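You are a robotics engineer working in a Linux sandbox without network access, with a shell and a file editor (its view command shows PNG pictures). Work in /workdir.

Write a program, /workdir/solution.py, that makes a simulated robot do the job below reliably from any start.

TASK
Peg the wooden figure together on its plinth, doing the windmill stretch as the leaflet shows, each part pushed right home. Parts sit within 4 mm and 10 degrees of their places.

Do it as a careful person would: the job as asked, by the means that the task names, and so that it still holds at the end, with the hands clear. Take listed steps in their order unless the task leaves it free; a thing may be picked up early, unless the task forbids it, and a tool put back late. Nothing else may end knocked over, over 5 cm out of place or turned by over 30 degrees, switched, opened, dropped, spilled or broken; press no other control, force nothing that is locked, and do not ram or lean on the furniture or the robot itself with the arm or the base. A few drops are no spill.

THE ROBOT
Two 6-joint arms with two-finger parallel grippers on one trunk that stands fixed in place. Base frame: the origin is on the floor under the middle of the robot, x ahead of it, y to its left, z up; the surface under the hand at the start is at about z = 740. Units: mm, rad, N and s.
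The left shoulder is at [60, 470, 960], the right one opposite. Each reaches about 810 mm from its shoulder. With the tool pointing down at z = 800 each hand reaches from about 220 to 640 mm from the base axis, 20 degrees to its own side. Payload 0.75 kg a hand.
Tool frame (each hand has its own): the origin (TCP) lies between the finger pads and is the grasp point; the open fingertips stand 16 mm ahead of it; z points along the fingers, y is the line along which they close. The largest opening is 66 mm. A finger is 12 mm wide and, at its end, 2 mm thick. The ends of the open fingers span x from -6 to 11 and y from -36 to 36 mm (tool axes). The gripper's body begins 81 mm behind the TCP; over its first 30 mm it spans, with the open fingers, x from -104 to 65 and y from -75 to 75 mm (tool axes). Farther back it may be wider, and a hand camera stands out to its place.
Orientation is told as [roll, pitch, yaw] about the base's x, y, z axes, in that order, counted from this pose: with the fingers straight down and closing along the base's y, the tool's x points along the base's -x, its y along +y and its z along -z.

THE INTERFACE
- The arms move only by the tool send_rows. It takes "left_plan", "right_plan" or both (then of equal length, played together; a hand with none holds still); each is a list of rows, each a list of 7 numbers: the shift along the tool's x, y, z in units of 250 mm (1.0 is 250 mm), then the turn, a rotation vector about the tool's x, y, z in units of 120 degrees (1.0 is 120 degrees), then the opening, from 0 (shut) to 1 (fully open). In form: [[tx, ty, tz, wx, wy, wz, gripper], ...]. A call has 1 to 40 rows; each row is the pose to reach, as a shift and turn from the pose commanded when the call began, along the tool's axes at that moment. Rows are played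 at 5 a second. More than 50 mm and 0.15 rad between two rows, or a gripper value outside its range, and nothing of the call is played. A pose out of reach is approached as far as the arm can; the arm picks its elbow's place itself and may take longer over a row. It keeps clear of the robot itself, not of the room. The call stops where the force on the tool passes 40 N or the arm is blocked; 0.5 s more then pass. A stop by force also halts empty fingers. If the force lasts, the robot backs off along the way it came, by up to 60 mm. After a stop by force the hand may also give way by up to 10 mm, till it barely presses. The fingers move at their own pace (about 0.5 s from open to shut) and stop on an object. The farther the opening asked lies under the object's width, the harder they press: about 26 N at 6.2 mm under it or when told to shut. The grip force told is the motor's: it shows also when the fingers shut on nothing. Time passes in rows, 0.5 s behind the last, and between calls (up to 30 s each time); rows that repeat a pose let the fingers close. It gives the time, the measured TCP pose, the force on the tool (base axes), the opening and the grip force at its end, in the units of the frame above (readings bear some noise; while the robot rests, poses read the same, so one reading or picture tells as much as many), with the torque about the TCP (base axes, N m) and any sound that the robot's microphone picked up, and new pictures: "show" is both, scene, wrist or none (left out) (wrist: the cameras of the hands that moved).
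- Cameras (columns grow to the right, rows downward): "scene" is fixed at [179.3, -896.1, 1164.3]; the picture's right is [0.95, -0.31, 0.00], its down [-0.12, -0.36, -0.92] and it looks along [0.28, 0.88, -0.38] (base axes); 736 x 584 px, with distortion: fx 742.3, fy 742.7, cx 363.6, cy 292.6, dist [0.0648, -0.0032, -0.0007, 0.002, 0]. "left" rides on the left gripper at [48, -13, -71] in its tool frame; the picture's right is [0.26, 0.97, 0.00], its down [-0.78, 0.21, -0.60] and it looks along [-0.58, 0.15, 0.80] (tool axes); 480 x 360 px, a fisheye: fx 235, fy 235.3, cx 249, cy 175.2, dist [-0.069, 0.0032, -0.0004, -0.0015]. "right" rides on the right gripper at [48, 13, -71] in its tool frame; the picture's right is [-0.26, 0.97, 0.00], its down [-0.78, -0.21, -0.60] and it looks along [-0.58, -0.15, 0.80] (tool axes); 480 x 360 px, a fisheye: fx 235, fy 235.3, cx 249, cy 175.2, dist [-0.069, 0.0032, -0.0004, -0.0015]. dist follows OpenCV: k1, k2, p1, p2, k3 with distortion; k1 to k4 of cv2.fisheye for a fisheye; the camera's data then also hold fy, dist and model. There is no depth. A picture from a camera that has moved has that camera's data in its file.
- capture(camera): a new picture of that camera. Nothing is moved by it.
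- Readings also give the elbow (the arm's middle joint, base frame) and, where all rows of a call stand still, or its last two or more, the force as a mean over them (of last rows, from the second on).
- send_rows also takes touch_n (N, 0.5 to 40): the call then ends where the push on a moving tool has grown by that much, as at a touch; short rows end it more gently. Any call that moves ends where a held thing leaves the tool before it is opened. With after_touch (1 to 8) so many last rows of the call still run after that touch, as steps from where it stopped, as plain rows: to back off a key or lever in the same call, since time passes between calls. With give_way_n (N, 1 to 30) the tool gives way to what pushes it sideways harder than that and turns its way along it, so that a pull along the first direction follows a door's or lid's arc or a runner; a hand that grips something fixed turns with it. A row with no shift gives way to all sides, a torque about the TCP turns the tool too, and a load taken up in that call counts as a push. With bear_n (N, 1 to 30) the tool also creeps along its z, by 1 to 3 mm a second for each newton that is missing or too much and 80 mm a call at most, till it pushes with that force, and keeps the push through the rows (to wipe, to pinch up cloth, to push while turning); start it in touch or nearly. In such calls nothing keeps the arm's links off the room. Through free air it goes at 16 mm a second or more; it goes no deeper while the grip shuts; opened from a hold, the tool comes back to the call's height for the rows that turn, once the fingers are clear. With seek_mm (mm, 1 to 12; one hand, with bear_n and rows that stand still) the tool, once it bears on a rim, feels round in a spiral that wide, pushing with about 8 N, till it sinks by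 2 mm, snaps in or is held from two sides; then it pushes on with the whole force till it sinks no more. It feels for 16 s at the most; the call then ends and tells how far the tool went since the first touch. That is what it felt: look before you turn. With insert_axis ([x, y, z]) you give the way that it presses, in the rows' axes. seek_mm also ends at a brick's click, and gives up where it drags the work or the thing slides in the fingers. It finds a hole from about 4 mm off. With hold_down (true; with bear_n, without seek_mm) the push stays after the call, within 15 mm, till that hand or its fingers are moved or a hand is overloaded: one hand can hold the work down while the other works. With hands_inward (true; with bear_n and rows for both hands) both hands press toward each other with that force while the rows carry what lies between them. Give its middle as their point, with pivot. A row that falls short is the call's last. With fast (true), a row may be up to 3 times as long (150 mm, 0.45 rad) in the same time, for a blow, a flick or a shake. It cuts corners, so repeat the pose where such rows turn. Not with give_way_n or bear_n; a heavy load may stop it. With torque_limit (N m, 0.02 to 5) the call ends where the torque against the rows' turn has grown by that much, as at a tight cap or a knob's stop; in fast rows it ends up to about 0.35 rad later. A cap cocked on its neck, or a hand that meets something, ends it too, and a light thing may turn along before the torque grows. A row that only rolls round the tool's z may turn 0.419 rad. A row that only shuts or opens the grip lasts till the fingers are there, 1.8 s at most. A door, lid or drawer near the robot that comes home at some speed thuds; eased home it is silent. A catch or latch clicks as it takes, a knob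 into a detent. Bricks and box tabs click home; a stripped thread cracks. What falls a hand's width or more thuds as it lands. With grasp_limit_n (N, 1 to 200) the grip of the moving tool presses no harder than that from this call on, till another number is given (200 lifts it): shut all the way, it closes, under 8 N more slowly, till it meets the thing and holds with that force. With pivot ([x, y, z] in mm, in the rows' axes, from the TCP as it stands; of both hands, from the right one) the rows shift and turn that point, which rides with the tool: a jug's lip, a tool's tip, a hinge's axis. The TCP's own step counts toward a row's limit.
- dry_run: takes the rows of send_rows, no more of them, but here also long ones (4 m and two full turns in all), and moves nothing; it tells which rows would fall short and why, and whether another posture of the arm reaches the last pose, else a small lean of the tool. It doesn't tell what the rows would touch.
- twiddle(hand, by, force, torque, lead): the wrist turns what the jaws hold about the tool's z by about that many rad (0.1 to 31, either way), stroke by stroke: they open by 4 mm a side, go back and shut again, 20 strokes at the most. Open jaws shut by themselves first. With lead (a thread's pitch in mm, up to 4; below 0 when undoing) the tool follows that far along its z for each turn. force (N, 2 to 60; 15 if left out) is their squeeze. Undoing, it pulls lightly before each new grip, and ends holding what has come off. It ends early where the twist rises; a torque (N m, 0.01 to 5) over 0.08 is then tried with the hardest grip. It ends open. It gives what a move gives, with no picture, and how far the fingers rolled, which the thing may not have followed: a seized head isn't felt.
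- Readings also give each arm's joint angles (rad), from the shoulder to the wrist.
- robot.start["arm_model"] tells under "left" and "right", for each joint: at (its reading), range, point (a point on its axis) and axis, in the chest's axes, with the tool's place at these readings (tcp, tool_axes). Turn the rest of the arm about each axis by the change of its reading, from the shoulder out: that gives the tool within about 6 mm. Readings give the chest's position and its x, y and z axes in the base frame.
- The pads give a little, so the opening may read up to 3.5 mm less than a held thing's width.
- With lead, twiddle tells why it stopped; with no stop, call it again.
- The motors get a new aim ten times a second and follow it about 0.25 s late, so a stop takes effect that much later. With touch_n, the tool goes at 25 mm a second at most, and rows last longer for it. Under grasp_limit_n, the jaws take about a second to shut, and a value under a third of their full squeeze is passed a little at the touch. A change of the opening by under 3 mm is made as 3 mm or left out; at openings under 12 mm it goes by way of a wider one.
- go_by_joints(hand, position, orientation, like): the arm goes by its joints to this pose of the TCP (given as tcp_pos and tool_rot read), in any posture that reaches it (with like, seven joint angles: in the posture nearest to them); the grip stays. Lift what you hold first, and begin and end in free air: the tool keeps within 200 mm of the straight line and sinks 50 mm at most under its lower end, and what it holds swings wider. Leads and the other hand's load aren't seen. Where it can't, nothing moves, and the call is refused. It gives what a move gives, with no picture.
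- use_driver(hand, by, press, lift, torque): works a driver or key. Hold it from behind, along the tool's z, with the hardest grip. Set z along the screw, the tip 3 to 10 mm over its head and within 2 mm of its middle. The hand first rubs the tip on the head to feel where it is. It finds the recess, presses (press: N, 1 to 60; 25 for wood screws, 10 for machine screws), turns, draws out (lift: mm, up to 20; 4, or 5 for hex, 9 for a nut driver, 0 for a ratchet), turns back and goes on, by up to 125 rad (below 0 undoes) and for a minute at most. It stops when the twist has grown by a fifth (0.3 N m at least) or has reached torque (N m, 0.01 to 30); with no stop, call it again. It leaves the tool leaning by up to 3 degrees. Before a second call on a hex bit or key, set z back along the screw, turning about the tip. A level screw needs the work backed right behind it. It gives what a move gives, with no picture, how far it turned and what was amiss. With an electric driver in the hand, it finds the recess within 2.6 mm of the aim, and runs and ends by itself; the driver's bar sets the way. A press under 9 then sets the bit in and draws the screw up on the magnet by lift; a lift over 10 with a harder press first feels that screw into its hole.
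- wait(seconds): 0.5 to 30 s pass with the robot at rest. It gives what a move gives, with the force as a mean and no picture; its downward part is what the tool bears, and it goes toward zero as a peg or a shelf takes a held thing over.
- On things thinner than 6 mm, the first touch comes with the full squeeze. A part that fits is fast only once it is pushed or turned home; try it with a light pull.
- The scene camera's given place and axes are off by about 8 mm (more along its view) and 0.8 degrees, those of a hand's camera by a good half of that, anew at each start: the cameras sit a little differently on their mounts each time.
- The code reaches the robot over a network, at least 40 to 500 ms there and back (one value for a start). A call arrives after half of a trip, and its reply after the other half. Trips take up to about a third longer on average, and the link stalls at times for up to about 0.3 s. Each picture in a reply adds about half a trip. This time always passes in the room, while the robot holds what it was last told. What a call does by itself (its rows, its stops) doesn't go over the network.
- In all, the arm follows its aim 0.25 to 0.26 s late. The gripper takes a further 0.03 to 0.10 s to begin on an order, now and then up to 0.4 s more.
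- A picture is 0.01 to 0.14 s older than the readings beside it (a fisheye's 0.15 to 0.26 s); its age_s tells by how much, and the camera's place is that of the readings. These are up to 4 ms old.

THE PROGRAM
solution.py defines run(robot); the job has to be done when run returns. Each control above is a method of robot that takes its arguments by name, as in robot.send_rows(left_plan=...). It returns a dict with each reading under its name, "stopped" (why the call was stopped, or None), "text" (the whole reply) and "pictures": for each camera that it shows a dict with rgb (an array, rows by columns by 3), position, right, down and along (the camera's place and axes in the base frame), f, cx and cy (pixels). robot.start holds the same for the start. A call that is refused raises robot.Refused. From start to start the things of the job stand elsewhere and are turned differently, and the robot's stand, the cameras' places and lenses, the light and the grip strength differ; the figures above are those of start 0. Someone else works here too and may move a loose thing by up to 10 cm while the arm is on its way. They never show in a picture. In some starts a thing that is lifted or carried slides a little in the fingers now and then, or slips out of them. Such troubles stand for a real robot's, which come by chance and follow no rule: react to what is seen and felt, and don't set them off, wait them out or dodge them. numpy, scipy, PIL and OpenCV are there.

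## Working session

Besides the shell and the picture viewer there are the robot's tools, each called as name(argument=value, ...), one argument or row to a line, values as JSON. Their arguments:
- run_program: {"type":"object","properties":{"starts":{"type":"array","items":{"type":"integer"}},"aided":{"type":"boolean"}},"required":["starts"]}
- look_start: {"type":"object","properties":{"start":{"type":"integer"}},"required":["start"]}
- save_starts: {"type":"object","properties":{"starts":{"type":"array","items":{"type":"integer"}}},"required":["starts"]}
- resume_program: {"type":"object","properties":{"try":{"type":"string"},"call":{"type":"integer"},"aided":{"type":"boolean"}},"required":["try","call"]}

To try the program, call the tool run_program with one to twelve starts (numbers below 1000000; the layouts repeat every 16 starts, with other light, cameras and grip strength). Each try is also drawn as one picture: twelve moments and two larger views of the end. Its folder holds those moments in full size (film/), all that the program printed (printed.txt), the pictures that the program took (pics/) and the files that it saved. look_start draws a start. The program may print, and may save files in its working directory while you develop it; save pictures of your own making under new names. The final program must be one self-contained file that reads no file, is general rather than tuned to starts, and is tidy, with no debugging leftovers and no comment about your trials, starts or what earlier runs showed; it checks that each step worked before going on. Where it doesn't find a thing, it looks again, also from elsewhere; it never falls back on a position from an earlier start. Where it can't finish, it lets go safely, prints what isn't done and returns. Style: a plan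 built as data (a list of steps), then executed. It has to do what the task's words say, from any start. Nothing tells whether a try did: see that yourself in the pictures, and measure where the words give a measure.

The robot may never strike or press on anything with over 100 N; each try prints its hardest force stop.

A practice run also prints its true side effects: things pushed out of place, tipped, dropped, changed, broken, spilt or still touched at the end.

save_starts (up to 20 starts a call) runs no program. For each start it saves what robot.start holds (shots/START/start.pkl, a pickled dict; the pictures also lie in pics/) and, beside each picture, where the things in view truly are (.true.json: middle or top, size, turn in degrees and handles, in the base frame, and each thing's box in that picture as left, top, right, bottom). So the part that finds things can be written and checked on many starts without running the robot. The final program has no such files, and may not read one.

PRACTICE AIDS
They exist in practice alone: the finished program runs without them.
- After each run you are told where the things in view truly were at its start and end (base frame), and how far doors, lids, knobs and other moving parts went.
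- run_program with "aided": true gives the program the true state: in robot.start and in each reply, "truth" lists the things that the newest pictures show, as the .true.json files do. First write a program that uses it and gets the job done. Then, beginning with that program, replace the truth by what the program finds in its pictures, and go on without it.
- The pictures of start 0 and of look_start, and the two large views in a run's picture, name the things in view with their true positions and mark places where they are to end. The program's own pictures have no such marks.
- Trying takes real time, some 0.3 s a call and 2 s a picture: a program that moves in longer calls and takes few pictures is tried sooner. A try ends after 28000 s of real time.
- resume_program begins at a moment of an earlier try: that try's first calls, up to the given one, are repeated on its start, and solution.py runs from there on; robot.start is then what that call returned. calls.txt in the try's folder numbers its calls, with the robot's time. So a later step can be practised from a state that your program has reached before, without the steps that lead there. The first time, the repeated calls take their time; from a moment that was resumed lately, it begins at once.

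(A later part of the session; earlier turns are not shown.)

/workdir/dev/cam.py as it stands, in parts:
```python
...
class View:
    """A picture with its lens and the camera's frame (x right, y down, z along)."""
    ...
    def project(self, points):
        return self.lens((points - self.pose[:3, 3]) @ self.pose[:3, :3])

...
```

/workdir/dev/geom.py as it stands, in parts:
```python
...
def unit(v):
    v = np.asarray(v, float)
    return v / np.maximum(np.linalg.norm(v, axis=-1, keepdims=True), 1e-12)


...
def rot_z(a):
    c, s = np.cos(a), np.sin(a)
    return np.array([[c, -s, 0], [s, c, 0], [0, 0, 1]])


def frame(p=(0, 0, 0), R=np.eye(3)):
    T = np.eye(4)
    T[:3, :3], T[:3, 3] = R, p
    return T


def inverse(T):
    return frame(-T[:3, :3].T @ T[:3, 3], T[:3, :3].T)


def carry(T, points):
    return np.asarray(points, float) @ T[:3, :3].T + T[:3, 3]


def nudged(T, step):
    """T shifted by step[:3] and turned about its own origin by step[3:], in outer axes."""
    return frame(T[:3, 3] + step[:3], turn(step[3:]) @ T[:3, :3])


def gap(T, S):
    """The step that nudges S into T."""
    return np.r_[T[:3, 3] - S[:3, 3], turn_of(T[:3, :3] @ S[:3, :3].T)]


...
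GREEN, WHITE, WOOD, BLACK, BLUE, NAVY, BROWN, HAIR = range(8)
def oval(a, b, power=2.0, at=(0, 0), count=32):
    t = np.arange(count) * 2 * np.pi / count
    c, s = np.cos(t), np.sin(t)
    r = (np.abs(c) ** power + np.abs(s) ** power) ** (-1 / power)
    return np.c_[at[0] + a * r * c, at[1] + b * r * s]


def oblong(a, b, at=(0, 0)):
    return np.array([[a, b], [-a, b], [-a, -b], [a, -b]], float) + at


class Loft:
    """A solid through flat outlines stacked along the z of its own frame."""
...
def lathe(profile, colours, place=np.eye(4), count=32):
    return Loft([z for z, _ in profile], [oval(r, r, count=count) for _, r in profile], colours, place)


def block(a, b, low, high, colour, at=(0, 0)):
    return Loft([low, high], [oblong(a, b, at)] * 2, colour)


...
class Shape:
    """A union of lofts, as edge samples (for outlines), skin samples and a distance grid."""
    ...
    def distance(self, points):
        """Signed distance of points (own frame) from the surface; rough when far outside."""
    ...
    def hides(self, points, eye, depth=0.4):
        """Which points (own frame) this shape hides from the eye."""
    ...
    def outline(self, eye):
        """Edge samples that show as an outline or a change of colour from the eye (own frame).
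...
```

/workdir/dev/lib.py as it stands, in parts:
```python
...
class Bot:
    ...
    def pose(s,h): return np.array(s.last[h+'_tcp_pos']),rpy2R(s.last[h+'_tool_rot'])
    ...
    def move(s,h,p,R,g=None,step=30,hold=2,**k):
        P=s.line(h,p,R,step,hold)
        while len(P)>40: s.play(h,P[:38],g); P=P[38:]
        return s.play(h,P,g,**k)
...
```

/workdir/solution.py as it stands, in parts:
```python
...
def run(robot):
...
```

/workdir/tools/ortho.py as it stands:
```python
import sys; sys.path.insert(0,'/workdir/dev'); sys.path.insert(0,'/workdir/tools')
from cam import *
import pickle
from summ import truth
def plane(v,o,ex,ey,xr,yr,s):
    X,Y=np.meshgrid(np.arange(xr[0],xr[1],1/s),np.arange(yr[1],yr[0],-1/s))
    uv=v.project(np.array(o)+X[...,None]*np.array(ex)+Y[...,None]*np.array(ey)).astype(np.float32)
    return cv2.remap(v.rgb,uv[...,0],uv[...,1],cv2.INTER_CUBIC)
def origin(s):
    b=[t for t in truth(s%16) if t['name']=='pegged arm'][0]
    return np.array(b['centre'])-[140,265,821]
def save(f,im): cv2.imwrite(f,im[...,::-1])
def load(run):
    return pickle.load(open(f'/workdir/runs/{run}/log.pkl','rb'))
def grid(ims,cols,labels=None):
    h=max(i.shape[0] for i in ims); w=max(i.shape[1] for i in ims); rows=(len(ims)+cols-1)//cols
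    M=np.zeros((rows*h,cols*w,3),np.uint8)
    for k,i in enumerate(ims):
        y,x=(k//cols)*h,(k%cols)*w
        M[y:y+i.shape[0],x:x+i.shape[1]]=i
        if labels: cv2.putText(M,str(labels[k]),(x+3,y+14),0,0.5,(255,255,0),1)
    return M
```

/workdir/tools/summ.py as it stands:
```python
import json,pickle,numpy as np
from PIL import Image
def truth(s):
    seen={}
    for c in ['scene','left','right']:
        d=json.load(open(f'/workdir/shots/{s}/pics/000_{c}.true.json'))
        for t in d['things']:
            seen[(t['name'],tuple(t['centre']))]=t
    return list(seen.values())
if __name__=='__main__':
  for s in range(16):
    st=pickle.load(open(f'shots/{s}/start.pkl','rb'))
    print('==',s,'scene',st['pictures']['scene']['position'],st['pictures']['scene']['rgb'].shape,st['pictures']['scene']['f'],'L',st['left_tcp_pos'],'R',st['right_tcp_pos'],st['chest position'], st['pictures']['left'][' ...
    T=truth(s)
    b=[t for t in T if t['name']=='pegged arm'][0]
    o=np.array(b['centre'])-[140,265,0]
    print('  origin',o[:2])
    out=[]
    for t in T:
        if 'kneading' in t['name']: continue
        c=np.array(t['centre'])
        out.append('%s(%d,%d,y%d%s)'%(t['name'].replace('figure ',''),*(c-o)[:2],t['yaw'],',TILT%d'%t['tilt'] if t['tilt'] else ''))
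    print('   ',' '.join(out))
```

View /workdir/view/a.png

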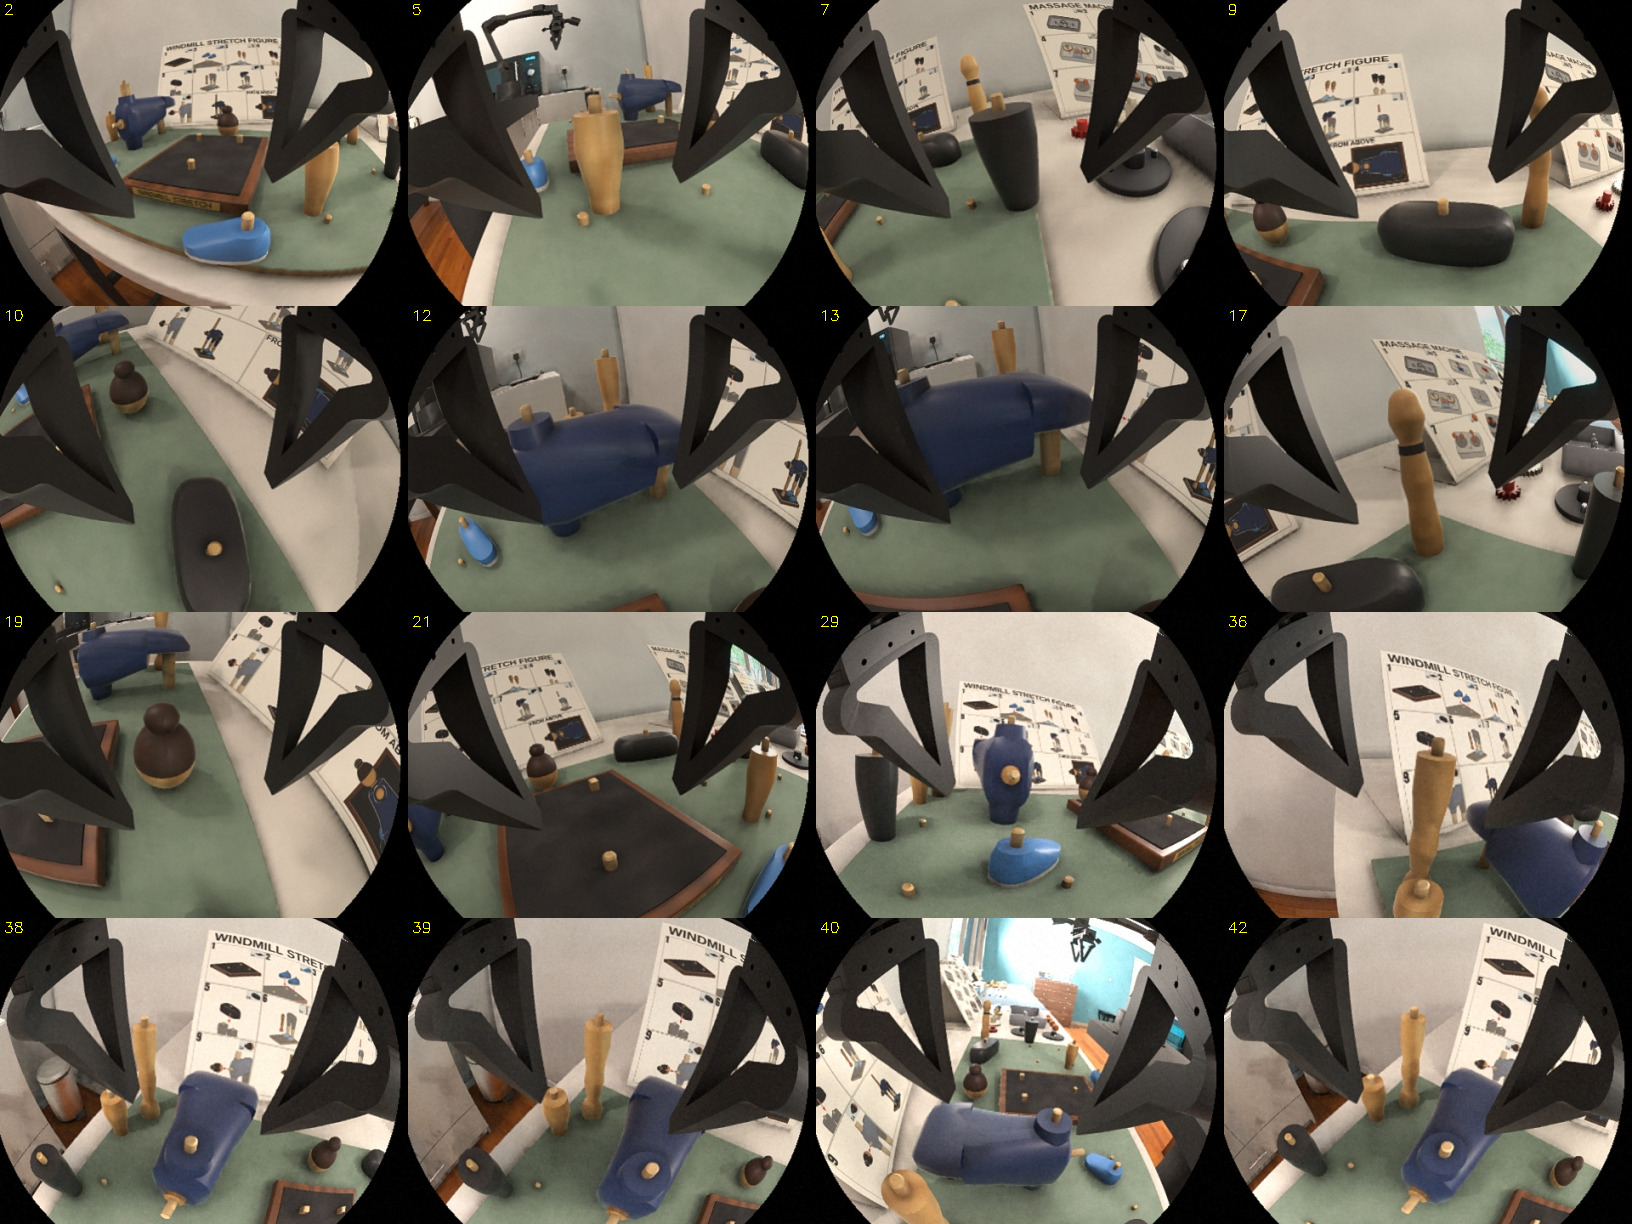

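```bash
cd /workdir; cat > tools/pshapes.py <<'E'
# parametric shapes for offline fitting
import sys; sys.path.insert(0,'/workdir/dev')
from cam import *
import json,os
P=dict(
 peg=dict(r=4.0,h=10.0),
 board=dict(sx0=0,sx1=-90,sy0=170,sy1=270,sr=3.8,sh=6,postx=140,posty=175,postr=10,posth=61),
 plinth=dict(h=17.5,mh=19,ma=87,mb=67,fx=55,fy=36,ax=-48,fa=4.5,top=29),
 shin=dict(H=67,r0=11,r1=12,r2=13.5,r3=15.5,r4=15,r5=13.5),
 thigh=dict(H=71,r0=14.5,r1=16,r2=17.7,r3=19.5,r4=20.5,r5=20),
 arm=dict(H=135,**{f'r{i}':r for i,r in enumerate([10,13,13.5,12,9,8.5,9.5,10.5,11,10.5,11,12,13,13,12.5])}),
 band=dict(b0=92,b1=98,**{f'r{i}':r for i,r in enumerate([12.5,13,12,11,11,11,10,9,8.5,8.5,11,12,11,8,3])}),
 head=dict(z0=18,**{f'r{i}':r for i,r in enumerate([10,15,19,21,21.5,20.5,18,13,9,10.5,9.5,6,2])}),
 shoe=dict(H=25,heel=17,toe=45,b=15,n=2.6,zt=13,xt=12,bt=13,ht=14,sole=3,taper=0.0),
 hip=dict(H=35,a0=21,a1=23.5,a2=24,a3=23,a4=20,a5=15,b0=52,b1=55.5,b2=56,b3=55,b4=51,b5=44,n=3),
 trunk=dict(H=107,sr0=14,sr1=15,nz=54,nx=32,nr=9,np=48,
   **{f'{k}{i}':v for i,row in enumerate([(54,14,16,0),(54,22,36,0),(55,25,42,0),(58,26,42,0),(62,27,38,10),(66,27,36,25),(68,28,36,45),(70,28,38,65)]) for k,v in zip('zabt',row)},n=2.5,
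   cz=61,cx=92,ca0=32,cb0=42,cz1=76,ca1=31,cb1=41,cz2=88,ca2=24,cb2=34,cz3=96,ca3=10,cb3=18,cx1=92,cx2=88,cx3=82,cn=2.5),
)
if os.path.exists('/workdir/tools/P.json'):
    for k,v in json.load(open('/workdir/tools/P.json')).items(): P[k].update({a:b for a,b in v.items() if a in P[k]})
ZS=dict(shin=[0,12,28,44,56],thigh=[0,12,26,42,58],arm=[0,4,12,20,28,34,46,58,68,78,88,100,114,126],band=[0,10,24,38,50,62,76,88,95,101,107,114,121,126,128],head=[0,4,10,16,22,28,34,40,44,50,56,60,62])
def peg(z,at=(0,0),r=None,h=None):
    r=r or P['peg']['r']; h=h or P['peg']['h']
    return lathe([(z,r),(z+h-0.8,r),(z+h,r-0.8)],WOOD,frame([*at,0]),16)
ALONG_X=frame([0,0,0],np.array([[0,0,1],[1,0,0],[0,1,0.]]))  # loft x->y, y->z, z->x
TX=[-26,-20,-8,8,28,48,66,82]
def lofts(kind,p=None):
    p=p or P[kind]
    rr=lambda:[p[f'r{i}'] for i in range(30) if f'r{i}' in p]
    if kind=='board':
        L=[Loft([-9,-0.6,0],[oblong(170,300,(25,0))]*3,[BROWN,GREEN]),lathe([(0,p['postr']),(p['posth'],p['postr'])],WOOD,frame([p['postx'],p['posty'],0]),16)]
        for x in (p['sx0'],p['sx1']):
            for y in (p['sy0'],p['sy1'],-p['sy0'],-p['sy1']): L.append(lathe([(0,p['sr']),(p['sh'],p['sr'])],WOOD,frame([x,y,0]),12))
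        return L
    if kind=='plinth':
        L=[block(95,75,0,p['h'],BROWN),block(p['ma'],p['mb'],p['h'],p['mh'],BLACK),peg(p['mh'],(p['ax'],0),h=p['top']-p['mh'])]
        return L+[block(p['fa'],p['fa'],p['mh'],p['top'],WOOD,(p['fx'],s*p['fy'])) for s in (1,-1)]
    if kind in('shin','thigh','arm'):
        return [lathe(list(zip(ZS[kind]+[p['H']],rr())),BLACK if kind=='thigh' else WOOD),peg(p['H'])]
    if kind=='band':
        zs=sorted(ZS[kind]+[p['b0'],p['b1']]); r=np.interp(zs,ZS[kind],rr())
        return [lathe(list(zip(zs,r)),[BLACK if p['b0']<=z<p['b1'] else WOOD for z in zs[:-1]])]
    if kind=='head':
        zs=sorted(ZS[kind]+[p['z0']]); r=np.interp(zs,ZS[kind],rr())
        return [lathe(list(zip(zs,r)),[WOOD if z<p['z0'] else HAIR for z in zs[:-1]])]
    if kind=='shoe':
        def ov(heel,toe,b):
            o=oval((heel+toe)/2,b,p['n'],((heel-toe)/2,0)); o[:,1]*=1+p['taper']*(o[:,0]+14)/31; return o
        base=ov(p['heel'],p['toe'],p['b'])
        return [Loft([0,p['sole'],p['zt'],p['H']],[base,base,base,ov(p['ht'],p['xt'],p['bt'])],[WHITE,BLUE,BLUE]),peg(p['H'])]
    if kind=='hip':
        zs=[0,4,12,22,30,p['H']]
        return [Loft(zs,[oval(p[f'a{i}'],p[f'b{i}'],p['n'],count=48) for i in range(6)],BLACK),peg(p['H'])]
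    if kind=='trunk':
        out=[]
        for i in range(8):
            o=oval(p[f'a{i}'],p[f'b{i}'],p['n'],count=48); t=np.radians(p[f't{i}'])
            out.append(o@np.array([[np.cos(t),np.sin(t)],[-np.sin(t),np.cos(t)]])+[0,p[f'z{i}']])
        cap=Loft([p['cz'],p['cz1'],p['cz2'],p['cz3']],[oval(p[f'ca{i}'],p[f'cb{i}'],p['cn'],(p[k],0),48) for i,k in enumerate(['cx','cx1','cx2','cx3'])],NAVY)
        neck=ALONG_X@frame([0,p['nz'],0])
        return [Loft(TX,out,NAVY,ALONG_X),cap,lathe([(0,p['sr0']),(20,p['sr1']),(87,p['sr1']),(p['H'],p['sr0'])],NAVY),peg(p['H']),
          lathe([(-p['nx'],p['nr']),(-24,p['nr'])],WOOD,neck,16),lathe([(-p['np'],4),(-p['nx'],4)],WOOD,neck,16)]
KIND={'toy shoe':'shoe','figure shin':'shin','figure thigh':'thigh','hip block':'hip','pegged arm':'arm','figure trunk':'trunk','wristband arm':'band','figure head':'head','weighted plinth':'plinth'}
_c={}
def shape(kind):
    if kind not in _c: _c[kind]=Shape(lofts(kind),spacing=4 if kind=='board' else 2,cell=3 if kind=='board' else 1.5 if kind in('trunk','plinth') else 1)
    return _c[kind]
def from_truth(T,o):
    B=[('board',frame(o+[0,0,749])),('plinth',frame(o+[0,0,749]))]
    for t in T:
        k=KIND.get(t['name'])
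        if k in(None,'plinth') or t['tilt']: continue
        R=rot_z(np.radians(t['yaw']+90)); c=shape(k).centre
        p=np.array(t['centre'])-R@c; p[2]=t['foot_top_z'][0]
        B.append((k,frame(p,R)))
    return B
E
cat > /tmp/t1.py <<'E'
import sys; sys.path.insert(0,'/workdir/tools')
from ortho import *
from pshapes import *
import time
def contour(v,B,j):
    k,T=B[j]; S=shape(k); eye=carry(inverse(T),v.pose[:3,3])
    i,ac,c1,c2=S.outline(eye); W=carry(T,S.points[i]); ok=np.ones(len(i),bool)
    for kk,TT in B:
        Ti=inverse(TT); ok&=~shape(kk).hides(carry(Ti,W),carry(Ti,v.pose[:3,3]))
    return W[ok]
def overlay(v,B,s=2):
    im=cv2.resize(v.rgb,None,fx=s,fy=s,interpolation=cv2.INTER_CUBIC)
    for j in range(len(B)):
        for u in (v.project(contour(v,B,j))+.5)*s-.5: cv2.circle(im,tuple(np.rint(u).astype(int)),0,(255,0,255),-1)
    return im
st=pickle.load(open('shots/1/start.pkl','rb'))
t=time.time();B=from_truth(truth(1),origin(1)); 
for k,T in B: shape(k).distance(np.zeros((1,3))); print(k,len(shape(k).points),time.time()-t)
v=View(st['pictures']['scene']);t=time.time()
im=overlay(v,B,3);print(time.time()-t)
save('view/a.png',im[660:,100:1700])
E
python3 /tmp/t1.py
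```

```text
board 2078 0.9614572525024414
plinth 1584 1.2624380588531494
shoe 974 1.3277504444122314
shin 1456 1.4048261642456055
shin 1456 1.404862880706787
thigh 1648 1.525904893875122
thigh 1648 1.5259394645690918
hip 1878 1.7378339767456055
arm 2803 1.8570430278778076
trunk 7763 2.4520838260650635
band 2752 2.5361928939819336
head 1824 2.6258296966552734
0.06517457962036133
```

View /workdir/view/a.png

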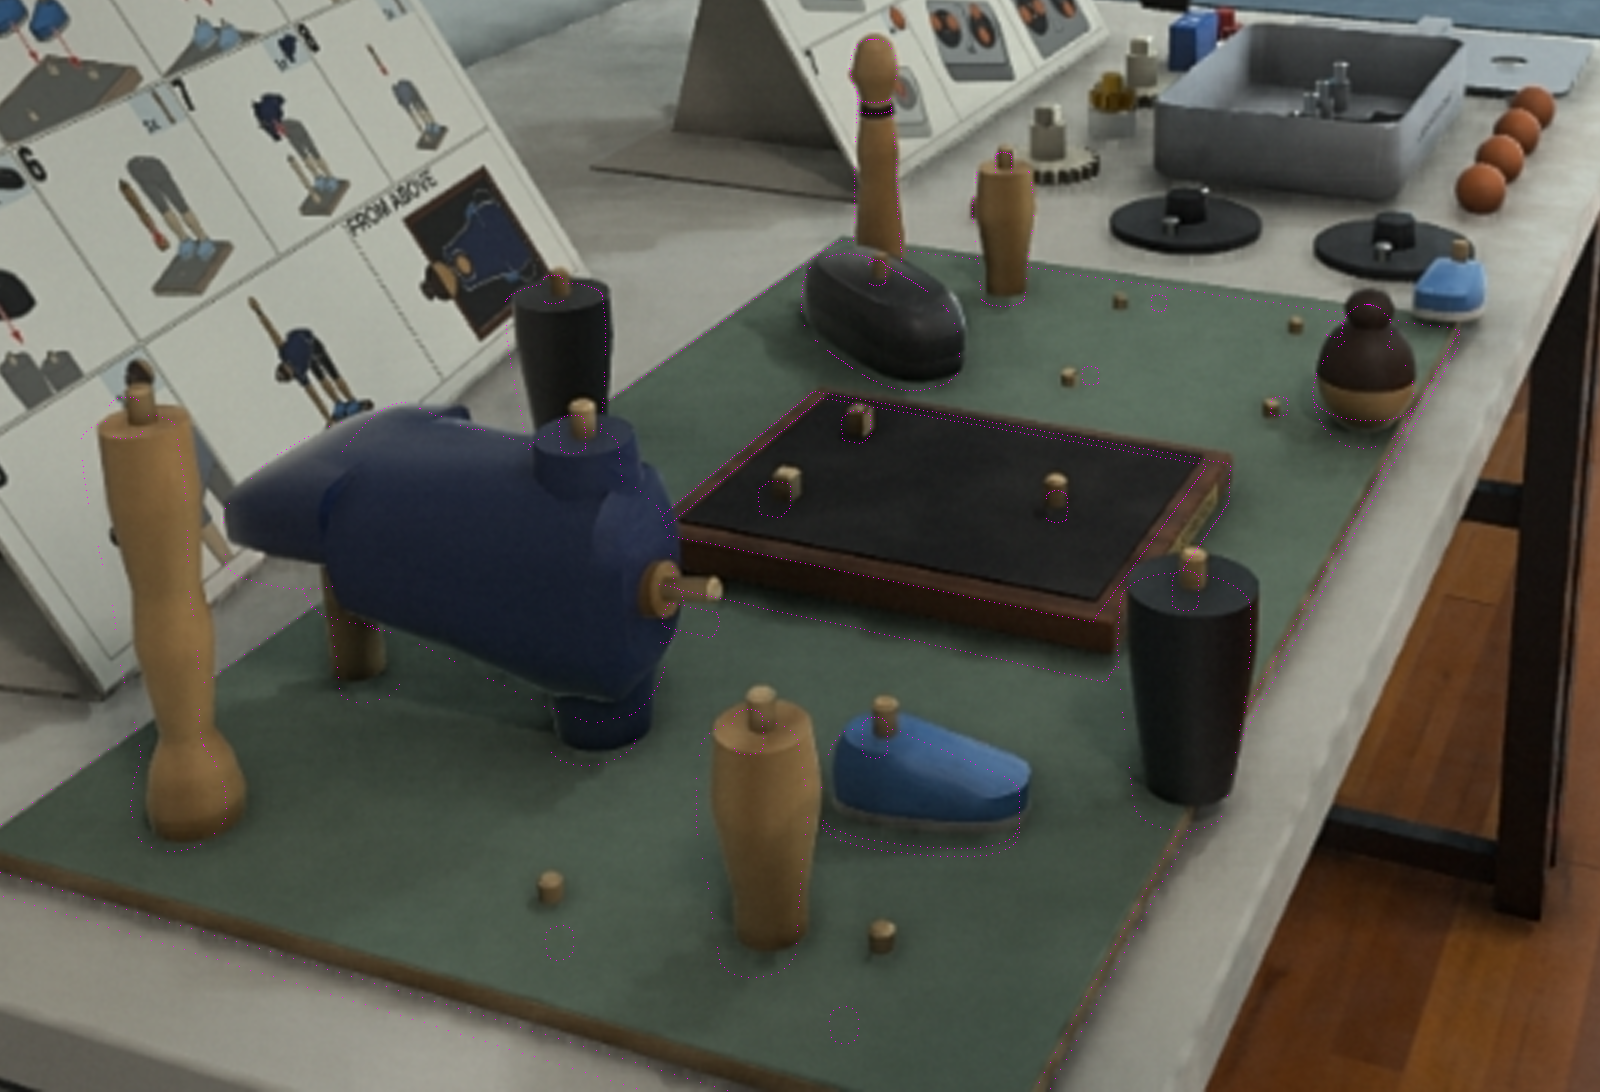

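```bash
cd /workdir; cat > tools/ov.py <<'E'
from ortho import *
from pshapes import *
def visible(v,B,W):
    ok=np.ones(len(W),bool)
    for kk,TT in B:
        Ti=inverse(TT); ok[ok]=~shape(kk).hides(carry(Ti,W[ok]),carry(Ti,v.pose[:3,3]))
    return ok
def contour(v,B,j):
    k,T=B[j]; S=shape(k); eye=carry(inverse(T),v.pose[:3,3])
    i,ac,c1,c2=S.outline(eye); W=carry(T,S.points[i])
    return W[visible(v,B,W)]
def overlay(v,B,s=2):
    im=cv2.resize(v.rgb,None,fx=s,fy=s,interpolation=cv2.INTER_CUBIC)
    for j in range(len(B)):
        u=np.rint((v.project(contour(v,B,j))+.5)*s-.5).astype(int)
        u=u[(u>=0).all(1)&(u[:,0]<im.shape[1]-1)&(u[:,1]<im.shape[0]-1)]
        for a,b in ((0,0),(0,1),(1,0),(1,1))[:4 if s>2 else 1]: im[u[:,1]+a,u[:,0]+b]=(255,0,255)
    return im
def labelled(v,B,margin,valid=None):
    "pixels and class labels well inside surfaces"
    h,w=v.rgb.shape[:2]; E=np.ones((h,w),np.uint8); U=[];C=[]
    for j,(k,T) in enumerate(B):
        u=np.rint(v.project(contour(v,B,j))).astype(int); u=u[(u>=0).all(1)&(u[:,0]<w)&(u[:,1]<h)]; E[u[:,1],u[:,0]]=0
        S=shape(k); W=carry(T,S.points); N=S.normals@T[:3,:3].T; c=S.colours[:,0]
        ok=(np.einsum('nij,nj->ni',N,unit(v.pose[:3,3]-W))>.2).all(1)&(S.colours[:,0]==S.colours[:,1])
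        W,c=W[ok],c[ok]
        if k=='board':
            g=np.mgrid[-135:190:9,-290:291:9].reshape(2,-1).T; r=np.mgrid[-165:215:9,-330:331:9].reshape(2,-1).T; r=r[(abs(r[:,0]-25)>180)|(abs(r[:,1])>312)]
            W=carry(T,np.r_[np.c_[g,g[:,0]*0+1],np.c_[r,r[:,0]*0-9]]); c=np.r_[[GREEN]*len(g),[WHITE]*len(r)]
        if k=='plinth':
            g=np.mgrid[-80:81:7,-60:61:7].reshape(2,-1).T; r=np.mgrid[-94:95:2,-74:75:2].reshape(2,-1).T; r=r[(abs(r[:,0])>89)|(abs(r[:,1])>69)]
            e=np.array([[x,s*76,9] for x in range(-90,91,3) for s in(1,-1)])
            W=carry(T,np.r_[np.c_[g,g[:,0]*0+20],np.c_[r,r[:,0]*0+18.5],e]); c=np.r_[[BLACK]*len(g),[BROWN]*(len(r)+len(e))]
        ok=visible(v,B,W); U.append(v.project(W[ok])); C.append(c[ok])
    u=np.rint(np.concatenate(U)).astype(int); c=np.concatenate(C)
    ok=(u>=0).all(1)&(u[:,0]<w)&(u[:,1]<h); u,c=u[ok],c[ok]
    D=cv2.distanceTransform(E,cv2.DIST_L2,3); ok=D[u[:,1],u[:,0]]>margin
    if valid is not None: ok&=valid[u[:,1],u[:,0]]
    return u[ok],c[ok]
NAMES='GREEN WHITE WOOD BLACK BLUE NAVY BROWN HAIR'.split()
E
cat > /tmp/t2.py <<'E'
import sys; sys.path.insert(0,'/workdir/tools')
from ov import *
np.set_printoptions(precision=2,suppress=True,linewidth=220)
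M=np.array([[1/3,1/3,1/3],[1,0,-1],[-.5,1,-.5]])
for s in range(16):
    st=pickle.load(open(f'shots/{s}/start.pkl','rb')); v=View(st['pictures']['scene']); B=from_truth(truth(s),origin(s))
    u,c=labelled(v,B,4); f=np.log(cv2.GaussianBlur(v.rgb,(0,0),1).astype(float)+10)[u[:,1],u[:,0]]@M.T
    g=np.median(f[c==0],0)
    print(s,g,*[NAMES[k][:3]+str(np.median(f[c==k],0)-g) for k in range(1,8) if (c==k).sum()>3])
E
python3 /tmp/t2.py
```

```text
0 [4.55 0.13 0.12] WHI[ 0.49  0.08 -0.11] WOO[-0.3   0.4  -0.01] BLA[-0.98 -0.02 -0.1 ] BLU[-0.28 -0.81 -0.08] NAV[-0.76 -0.58 -0.18] BRO[-0.32  0.39 -0.07] HAI[-0.94  0.15 -0.14]
1 [ 4.48 -0.01  0.14] WHI[ 0.58  0.09 -0.11] WOO[-0.12  0.65 -0.05] BLA[-0.87  0.04 -0.1 ] BLU[-0.49 -0.57 -0.1 ] NAV[-0.65 -0.39 -0.2 ] BRO[-0.72  0.18 -0.05] HAI[-0.77  0.36 -0.15]
2 [4.79 0.13 0.12] WHI[ 0.45  0.07 -0.11] WOO[ 0.06  0.6  -0.02] BLA[-0.75  0.02 -0.12] BLU[ 0.01 -0.79 -0.08] NAV[-0.64 -0.45 -0.2 ] BRO[-0.78  0.17 -0.05] HAI[-0.71  0.27 -0.15]
3 [4.42 0.13 0.11] WHI[ 0.42  0.08 -0.1 ] WOO[-0.05  0.62 -0.04] BLA[-0.93  0.03 -0.11] BLU[-0.31 -0.71 -0.08] NAV[-0.57 -0.47 -0.21] BRO[-0.99  0.29 -0.06] HAI[-0.8   0.41 -0.13]
4 [4.46 0.05 0.12] WHI[ 0.49  0.08 -0.11] WOO[-0.48  0.52 -0.02] BLA[-1.    0.04 -0.1 ] BLU[-0.52 -0.07 -0.07] NAV[-1.1  -0.43 -0.17] BRO[-0.19  0.01 -0.01] HAI[-0.96  0.3  -0.04]
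5 [4.69 0.23 0.15] WHI[ 0.52  0.08 -0.11] WOO[ 0.1   0.68 -0.03] BLA[-1.07  0.01 -0.1 ] BLU[-0.19 -0.76 -0.08] NAV[-0.54 -0.48 -0.21] BRO[-0.64  0.43 -0.05] HAI[-0.65  0.4  -0.17]
6 [4.55 0.04 0.12] WHI[ 0.38  0.09 -0.1 ] WOO[ 0.09  0.37 -0.05] BLA[-0.59  0.05 -0.11] BLU[ 0.11 -0.35 -0.07] NAV[-0.43 -0.21 -0.16] BRO[-0.61  0.04 -0.13] HAI[-0.43  0.24 -0.14]
7 [4.53 0.15 0.12] WHI[ 0.51  0.07 -0.1 ] WOO[-0.07  0.49 -0.02] BLA[-1.04  0.01 -0.11] BLU[-0.3  -0.78 -0.07] NAV[-0.68 -0.6  -0.19] HAI[-0.73  0.22 -0.14]
8 [4.56 0.16 0.12] WHI[ 0.54  0.07 -0.11] WOO[ 0.07  0.66 -0.03] BLA[-0.88  0.02 -0.12] BLU[ 0.05 -0.68 -0.08] NAV[-0.5  -0.48 -0.21] BRO[-0.47  0.69 -0.15] HAI[-0.69  0.33 -0.17]
9 [4.27 0.12 0.13] WHI[ 0.56  0.1  -0.1 ] WOO[ 0.14  0.17 -0.03] BLA[-0.74  0.02 -0.09] BLU[-0.06 -0.41 -0.09] BRO[-0.33 -0.36 -0.18] HAI[-0.29  0.3  -0.11]
10 [4.58 0.   0.14] WHI[ 0.45  0.09 -0.11] WOO[-0.19  0.59 -0.05] BLA[-0.92  0.04 -0.11] BLU[-0.2  -0.68 -0.09] NAV[-0.74 -0.34 -0.19] BRO[-1.01  0.53 -0.09] HAI[-0.66  0.31 -0.16]
11 [4.6  0.09 0.11] WHI[ 0.46  0.07 -0.11] WOO[-0.36  0.35 -0.03] BLA[-0.98  0.01 -0.11] BLU[-0.51 -0.11 -0.03] NAV[-0.94 -0.51 -0.18] BRO[-0.23 -0.   -0.01] HAI[-0.97  0.16 -0.12]
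12 [4.38 0.17 0.08] WHI[ 0.15  0.08 -0.09] WOO[ 0.1   0.07 -0.09] BLA[-0.52  0.06 -0.09] BLU[ 0.05 -0.2  -0.08] BRO[-0.77  0.56 -0.08] HAI[-0.66  0.06 -0.14]
13 [ 4.53 -0.01  0.12] WHI[ 0.44  0.1  -0.11] WOO[ 0.17  0.48 -0.04] BLA[-0.74  0.01 -0.12] BLU[ 0.12 -0.83 -0.08] NAV[-0.55 -0.48 -0.2 ] BRO[-0.69  0.54 -0.13] HAI[-0.47  0.23 -0.16]
14 [4.7  0.07 0.15] WHI[ 0.58  0.07 -0.11] WOO[-0.07  0.65 -0.03] BLA[-0.9   0.03 -0.12] BLU[-0.31 -0.68 -0.1 ] BRO[-0.27 -0.21 -0.19] HAI[-0.58  0.37 -0.17]
15 [ 4.47 -0.07  0.12] WHI[ 0.58  0.09 -0.11] WOO[ 0.11  0.6  -0.03] BLA[-0.82  0.01 -0.11] BLU[ 0.15 -0.73 -0.08] NAV[-0.47 -0.46 -0.2 ] BRO[-0.41  0.52 -0.06] HAI[-0.59  0.29 -0.15]
```

```bash
cd /workdir; cat > dev/cam.py <<'E'
from geom import *

# ---------------------------------------------------------------- pictures

# Log brightness, red against blue and greenness of each material, counted from the kit board's green.
TINT_AXES = np.array([[1 / 3, 1 / 3, 1 / 3], [1, 0, -1], [-0.5, 1, -0.5]], np.float32)
TINTS = {
    GREEN: ((-0.05, 0.00, 0.000), (0.30, 0.06, 0.030)),
    WHITE: ((0.45, 0.08, -0.110), (0.25, 0.06, 0.028)),
    WOOD: ((0.05, 0.60, -0.030), (0.35, 0.17, 0.035)),
    BLACK: ((-0.90, 0.03, -0.110), (0.38, 0.07, 0.028)),
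    BLUE: ((-0.05, -0.72, -0.080), (0.35, 0.19, 0.035)),
    NAVY: ((-0.60, -0.44, -0.200), (0.38, 0.15, 0.035)),
    BROWN: ((-0.50, 0.52, -0.110), (0.35, 0.15, 0.040)),
    HAIR: ((-0.68, 0.30, -0.150), (0.33, 0.09, 0.030)),
}


def sample(image, pixels):
    pixels = pixels.astype(np.float32)
    return cv2.remap(image, pixels[..., 0], pixels[..., 1], cv2.INTER_LINEAR, borderMode=cv2.BORDER_REPLICATE)


class View:
    """A picture with its lens and the camera's frame (x right, y down, z along)."""

    def __init__(self, picture, green=None):
        self.rgb = np.asarray(picture['rgb'])
        self.fisheye = picture.get('model') == 'fisheye'
        self.focal = np.array([picture['f'], picture.get('fy', picture['f'])], float)
        self.middle = np.array([picture['cx'], picture['cy']], float)
        self.dist = np.r_[picture.get('dist', []), np.zeros(5)]
        u, _, vt = np.linalg.svd(np.column_stack([picture[k] for k in ('right', 'down', 'along')]))
        self.told = frame(picture['position'], u @ vt)
        self.pose = self.told.copy()
        height, width = self.rgb.shape[:2]
        self.clear = np.zeros((height, width), np.uint8)
        self.clear[3:-3, 3:-3] = 1
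        if self.fisheye:
            y, x = np.ogrid[:height, :width]
            self.clear[np.hypot(x - self.middle[0], y - self.middle[1]) > 0.96 * self.focal[0]] = 0
        self.smooth = cv2.GaussianBlur(self.rgb.astype(np.float32), (0, 0), 0.7)
        self._classify(green)

    def _classify(self, green):
        tint = np.log(self.smooth + 10) @ TINT_AXES.T
        pool = tint[::2, ::2][self.clear[::2, ::2] > 0]
        self.green = np.array([4.5, 0.08, 0.125]) if green is None else green
        for width in (0.3, 0.15, 0.1):
            near = (np.abs(pool - self.green) < (0.8, width, 0.05)).all(1)
            if near.sum() > 400:
                self.green = np.median(pool[near], 0)
        tint -= self.green.astype(np.float32)
        odds = np.empty((len(TINTS), *tint.shape[:2]), np.float32)
        for colour, (mean, deviation) in TINTS.items():
            far = np.square((tint - np.float32(mean)) / np.float32(deviation)).sum(-1)
            odds[colour] = (1 + far / 6) ** -4.5 * (3e-4 / np.prod(deviation)) ** 0.5
        self.chance = odds / (odds.sum(0) + 3e-4)

    def lens(self, p):
        x, y, z = p[..., 0], p[..., 1], p[..., 2]
        k = self.dist
        if self.fisheye:
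            r = np.maximum(np.hypot(x, y), 1e-9)
            t = np.minimum(np.arctan2(r, z), 1.6)
            s = t * t
            scale = t * (1 + s * (k[0] + s * (k[1] + s * (k[2] + s * k[3])))) / r
            u, v = x * scale, y * scale
        else:
            z = np.maximum(z, 1e-3)
            x, y = np.clip(x / z, -1.5, 1.5), np.clip(y / z, -1.5, 1.5)
            s = x * x + y * y
            scale = 1 + s * (k[0] + s * (k[1] + s * k[4]))
            u = x * scale + 2 * k[2] * x * y + k[3] * (s + 2 * x * x)
            v = y * scale + k[2] * (s + 2 * y * y) + 2 * k[3] * x * y
        return np.stack([u, v], -1) * self.focal + self.middle

    def project(self, points):
        return self.lens((points - self.pose[:3, 3]) @ self.pose[:3, :3])

    def rays(self, pixels):
        K = np.array([[self.focal[0], 0, self.middle[0]], [0, self.focal[1], self.middle[1]], [0, 0, 1]])
        pixels = np.asarray(pixels, float).reshape(-1, 1, 2)
        if self.fisheye:
            flat = cv2.fisheye.undistortPoints(pixels, K, self.dist[:4])
        else:
            flat = cv2.undistortPoints(pixels, K, self.dist[:5])
        return unit(np.c_[flat[:, 0], np.ones(len(flat))]) @ self.pose[:3, :3].T

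    def cells(self, pixels):
        """Row and column of the pixels; those outside the picture fall on its masked border."""
        height, width = self.clear.shape
        return (np.clip(np.rint(pixels[..., 1]), 0, height - 1).astype(int),
                np.clip(np.rint(pixels[..., 0]), 0, width - 1).astype(int))

    def shows(self, pixels):
        return self.clear[self.cells(pixels)] > 0

    def slope(self, points, normals):
        """How far the points' images move along their normals for each millimetre that they move."""
        moved = self.project(points[:, None] + np.r_[np.zeros((1, 3)), np.eye(3) * 0.01])
        return np.einsum('nij,nj->ni', moved[:, 1:] - moved[:, :1], normals) * 100

    def find_edges(self, pixels, normals, behind, beyond, reach):
        """Looks along each normal for the change from one colour to the other; gives offsets and their worth."""
        steps = np.arange(-reach - 4, reach + 5)
        line = pixels[:, None] + normals[:, None] * steps[:, None]
        rows, columns = self.cells(line)
        clear = self.clear[rows, columns].astype(np.float32)
        own = self.chance[behind[:, None], rows, columns]
        known = (beyond >= 0)[:, None]
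        own = np.where(known, (own - self.chance[beyond[:, None], rows, columns]) * 0.65, own)
        change = ndimage.correlate1d(own, [0.2, 0.4, 0.4, 0, -0.4, -0.4, -0.2], axis=1)
        change *= ndimage.minimum_filter1d(clear, 7, axis=1)
        best = 4 + np.argmax((change * np.exp(-0.7 * (steps / (reach + 1)) ** 2))[:, 4:-4], 1)
        worth = change[np.arange(len(best)), best]
        offset = steps[best].astype(float)
        fine = np.arange(-3, 3.1, 0.5)
        for _ in range(3):
            strip = sample(self.smooth, pixels[:, None] + normals[:, None] * (offset[:, None] + fine)[..., None])
            step = strip[:, 10] - strip[:, 2]
            rise = np.maximum(np.einsum('nkc,nc->nk', strip[:, 2:] - strip[:, :-2], step), 0) ** 2
            rise *= np.exp(-0.5 * (fine[1:-1] / 1.8) ** 2)
            offset += np.clip(1.3 * (rise @ fine[1:-1]) / (rise.sum(1) + 1e-6), -1, 1)
        worth = np.clip((worth - 0.15) * 2, 0, 1) * np.clip((np.linalg.norm(step, axis=1) - 5) / 20, 0, 1)
        return offset, worth * (np.abs(offset - steps[best]) < 2.2)


class Body:
    """A shape at a pose."""

    def __init__(self, kind, shape, pose):
        self.kind, self.shape, self.pose = kind, shape, pose

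    def hides(self, points, eye):
        back = inverse(self.pose)
        return self.shape.hides(carry(back, points), carry(back, eye))

    def distance(self, points):
        return self.shape.distance(carry(inverse(self.pose), points))


def unhidden(view, points, bodies):
    seen = view.shows(view.project(points))
    for body in bodies:
        seen[seen] = ~body.hides(points[seen], view.pose[:3, 3])
    return seen


class Trace:
    """Where a picture shows the edges of a body, searched within reach pixels of where they should be."""

    def __init__(self, view, body, blockers, reach, pitch=3.0):
        self.view, self.body = view, body
        eye = view.pose[:3, 3]
        index, across, behind, beyond = body.shape.outline(carry(inverse(body.pose), eye))
        points, across = carry(body.pose, body.shape.points[index]), across @ body.pose[:3, :3].T
        pixels = view.project(points)
        along = view.project(points + 0.1 * np.cross(across, unit(eye - points))) - pixels
        normals = unit(along[:, ::-1] * (1, -1))
        normals *= np.sign(((view.project(points + 0.1 * across) - pixels) * normals).sum(1))[:, None]
        keep = np.flatnonzero(unhidden(view, points, blockers))
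        keep = keep[np.unique(np.floor(pixels[keep] / pitch) @ (1, 4096) + 0.1 * behind[keep], return_index=True)[1]]
        self.index, self.normals, self.behind = index[keep], normals[keep], behind[keep]
        self.found, self.worth = pixels[keep], np.zeros(len(keep))
        if len(keep):
            offset, self.worth = view.find_edges(self.found, self.normals, self.behind, beyond[keep], reach)
            self.found = self.found + self.normals * offset[:, None]

    def points(self):
        return carry(self.body.pose, self.body.shape.points[self.index])

    def misses(self):
        return ((self.view.project(self.points()) - self.found) * self.normals).sum(1)

    def linearise(self, scale):
        """Misses in pixels, their robust weights, and their slopes against nudges of the body and of the camera."""
        points, miss = self.points(), self.misses()
        slope = self.view.slope(points, self.normals)
        by_body = np.c_[slope, np.cross(points - self.body.pose[:3, 3], slope)]
        by_camera = -np.c_[slope, np.cross(points - self.view.pose[:3, 3], slope)]
        return miss, self.worth / (1 + (miss / scale) ** 2) ** 2, by_body, by_camera
E
cat > tools/ba.py <<'E'
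from ov import *
np.set_printoptions(precision=2,suppress=True,linewidth=220)
def bodies(T,o): return [Body(k,shape(k),P_) for k,P_ in from_truth(T,o)]
def fingermask(pics):
    a=np.array([cv2.GaussianBlur(p['rgb'].astype(np.float32).mean(-1),(0,0),1) for p in pics])
    m=(np.percentile(a,70,axis=0)<85)&(np.percentile(a,93,axis=0)<125)
    m=cv2.morphologyEx(m.astype(np.uint8),cv2.MORPH_OPEN,np.ones((3,3)))
    return cv2.dilate(m,np.ones((5,5)))>0
def register(v,B,prior,sig,reaches=(24,16,10,6,4,3),use=None):
    for reach in reaches:
        tr=[Trace(v,b,B,reach) for b in (use or B)]
        for it in range(4):
            H=np.diag(1/sig**2); g=H@gap(v.pose,prior)
            for t in tr:
                if not len(t.index): continue
                m,w,Jb,Jc=t.linearise(max(.8,reach*(.8,.5,.35,.25)[it])); w=w/(4 if reach<7 else reach**2)
                H=H+Jc.T@(Jc*w[:,None]); g=g+Jc.T@(w*m)
            v.pose=nudged(v.pose,-np.linalg.solve(H,g))
    m=np.concatenate([t.misses() for t in tr]); w=np.concatenate([t.worth for t in tr])
    return ((abs(m)<1.2)&(w>.2)).sum(),len(m),np.sqrt(np.diag(np.linalg.inv(H)))
def ovb(v,B,s=2): return overlay(v,[(b.kind,b.pose) for b in B],s)
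def views(run):
    L=load(run); s=int(run.split('start')[1]); o=origin(s); out=[]
    for h in('left','right'):
        ks=[k for k,l in enumerate(L) if h in l[2].get('pictures',{})]
        m=fingermask([L[k][2]['pictures'][h] for k in ks])
        for k in ks:
            v=View(L[k][2]['pictures'][h]); v.clear[m]=0; v.hand=h; v.k=k; v.run=run; v.reply=L[k][2]; v.cmd=L[k][3]; v.T=L[k][2]['truth']; v.o=o; out.append(v)
    return out
E
cat > /tmp/t3.py <<'E'
import sys; sys.path.insert(0,'/workdir/tools')
from ba import *
import time
V=views('005_start2'); ims=[]
pal=np.array([[0,160,0],[255,255,255],[255,200,80],[30,30,30],[60,160,255],[0,0,160],[160,60,0],[160,0,120]])
for v in V[::5]:
    B=bodies(v.T,v.o); t=time.time()
    n=register(v,B,v.told,np.array([8,8,8,.05,.05,.05]))
    print(v.hand,v.k,n[:2],gap(v.pose,v.told)*[1,1,1,57,57,57],v.green,time.time()-t)
    ims.append(ovb(v,B,1)[::-1,::-1]); c=np.einsum('khw,kc->hwc',v.chance,pal)+(1-v.chance.sum(0))[...,None]*[255,0,0]; c[v.clear==0]*=.5; ims.append(c.astype(np.uint8)[::-1,::-1])
save('view/a.png',grid(ims[:16],4))
E
python3 /tmp/t3.py
```

```text
left 0 (np.int64(326), 503) [-0.29  1.82  1.48 -2.1   1.08  3.44] [5.01 0.1  0.1 ] 2.975050449371338
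left 33 (np.int64(294), 508) [-1.57  0.45  4.27 -1.67  1.39  4.4 ] [4.79 0.12 0.11] 0.22577285766601562
left 38 (np.int64(328), 588) [ 2.92  0.62  3.09 -2.41  1.4   3.34] [4.77 0.11 0.11] 0.16820454597473145
right 0 (np.int64(410), 693) [ 5.09  4.41 -5.33  0.73 -2.88 -0.22] [4.78 0.13 0.12] 0.1982710361480713
right 6 (np.int64(261), 597) [ 2.76 11.75 -4.03  1.14 -2.57  1.16] [4.96 0.13 0.12] 0.19562530517578125
right 11 (np.int64(162), 247) [ 4.34  8.66 -0.52  1.3  -2.39  1.87] [4.8  0.13 0.12] 0.10458898544311523
right 16 (np.int64(192), 420) [-2.88 15.71 -5.54  0.99 -2.68  0.31] [4.65 0.13 0.12] 0.15200376510620117
right 21 (np.int64(316), 648) [-2.94  7.86  3.23  3.1  -0.61  2.53] [4.68 0.13 0.12] 0.17294573783874512
right 26 (np.int64(354), 634) [-4.23 12.78  5.08  2.2   0.38  2.58] [4.7  0.13 0.12] 0.17580366134643555
```

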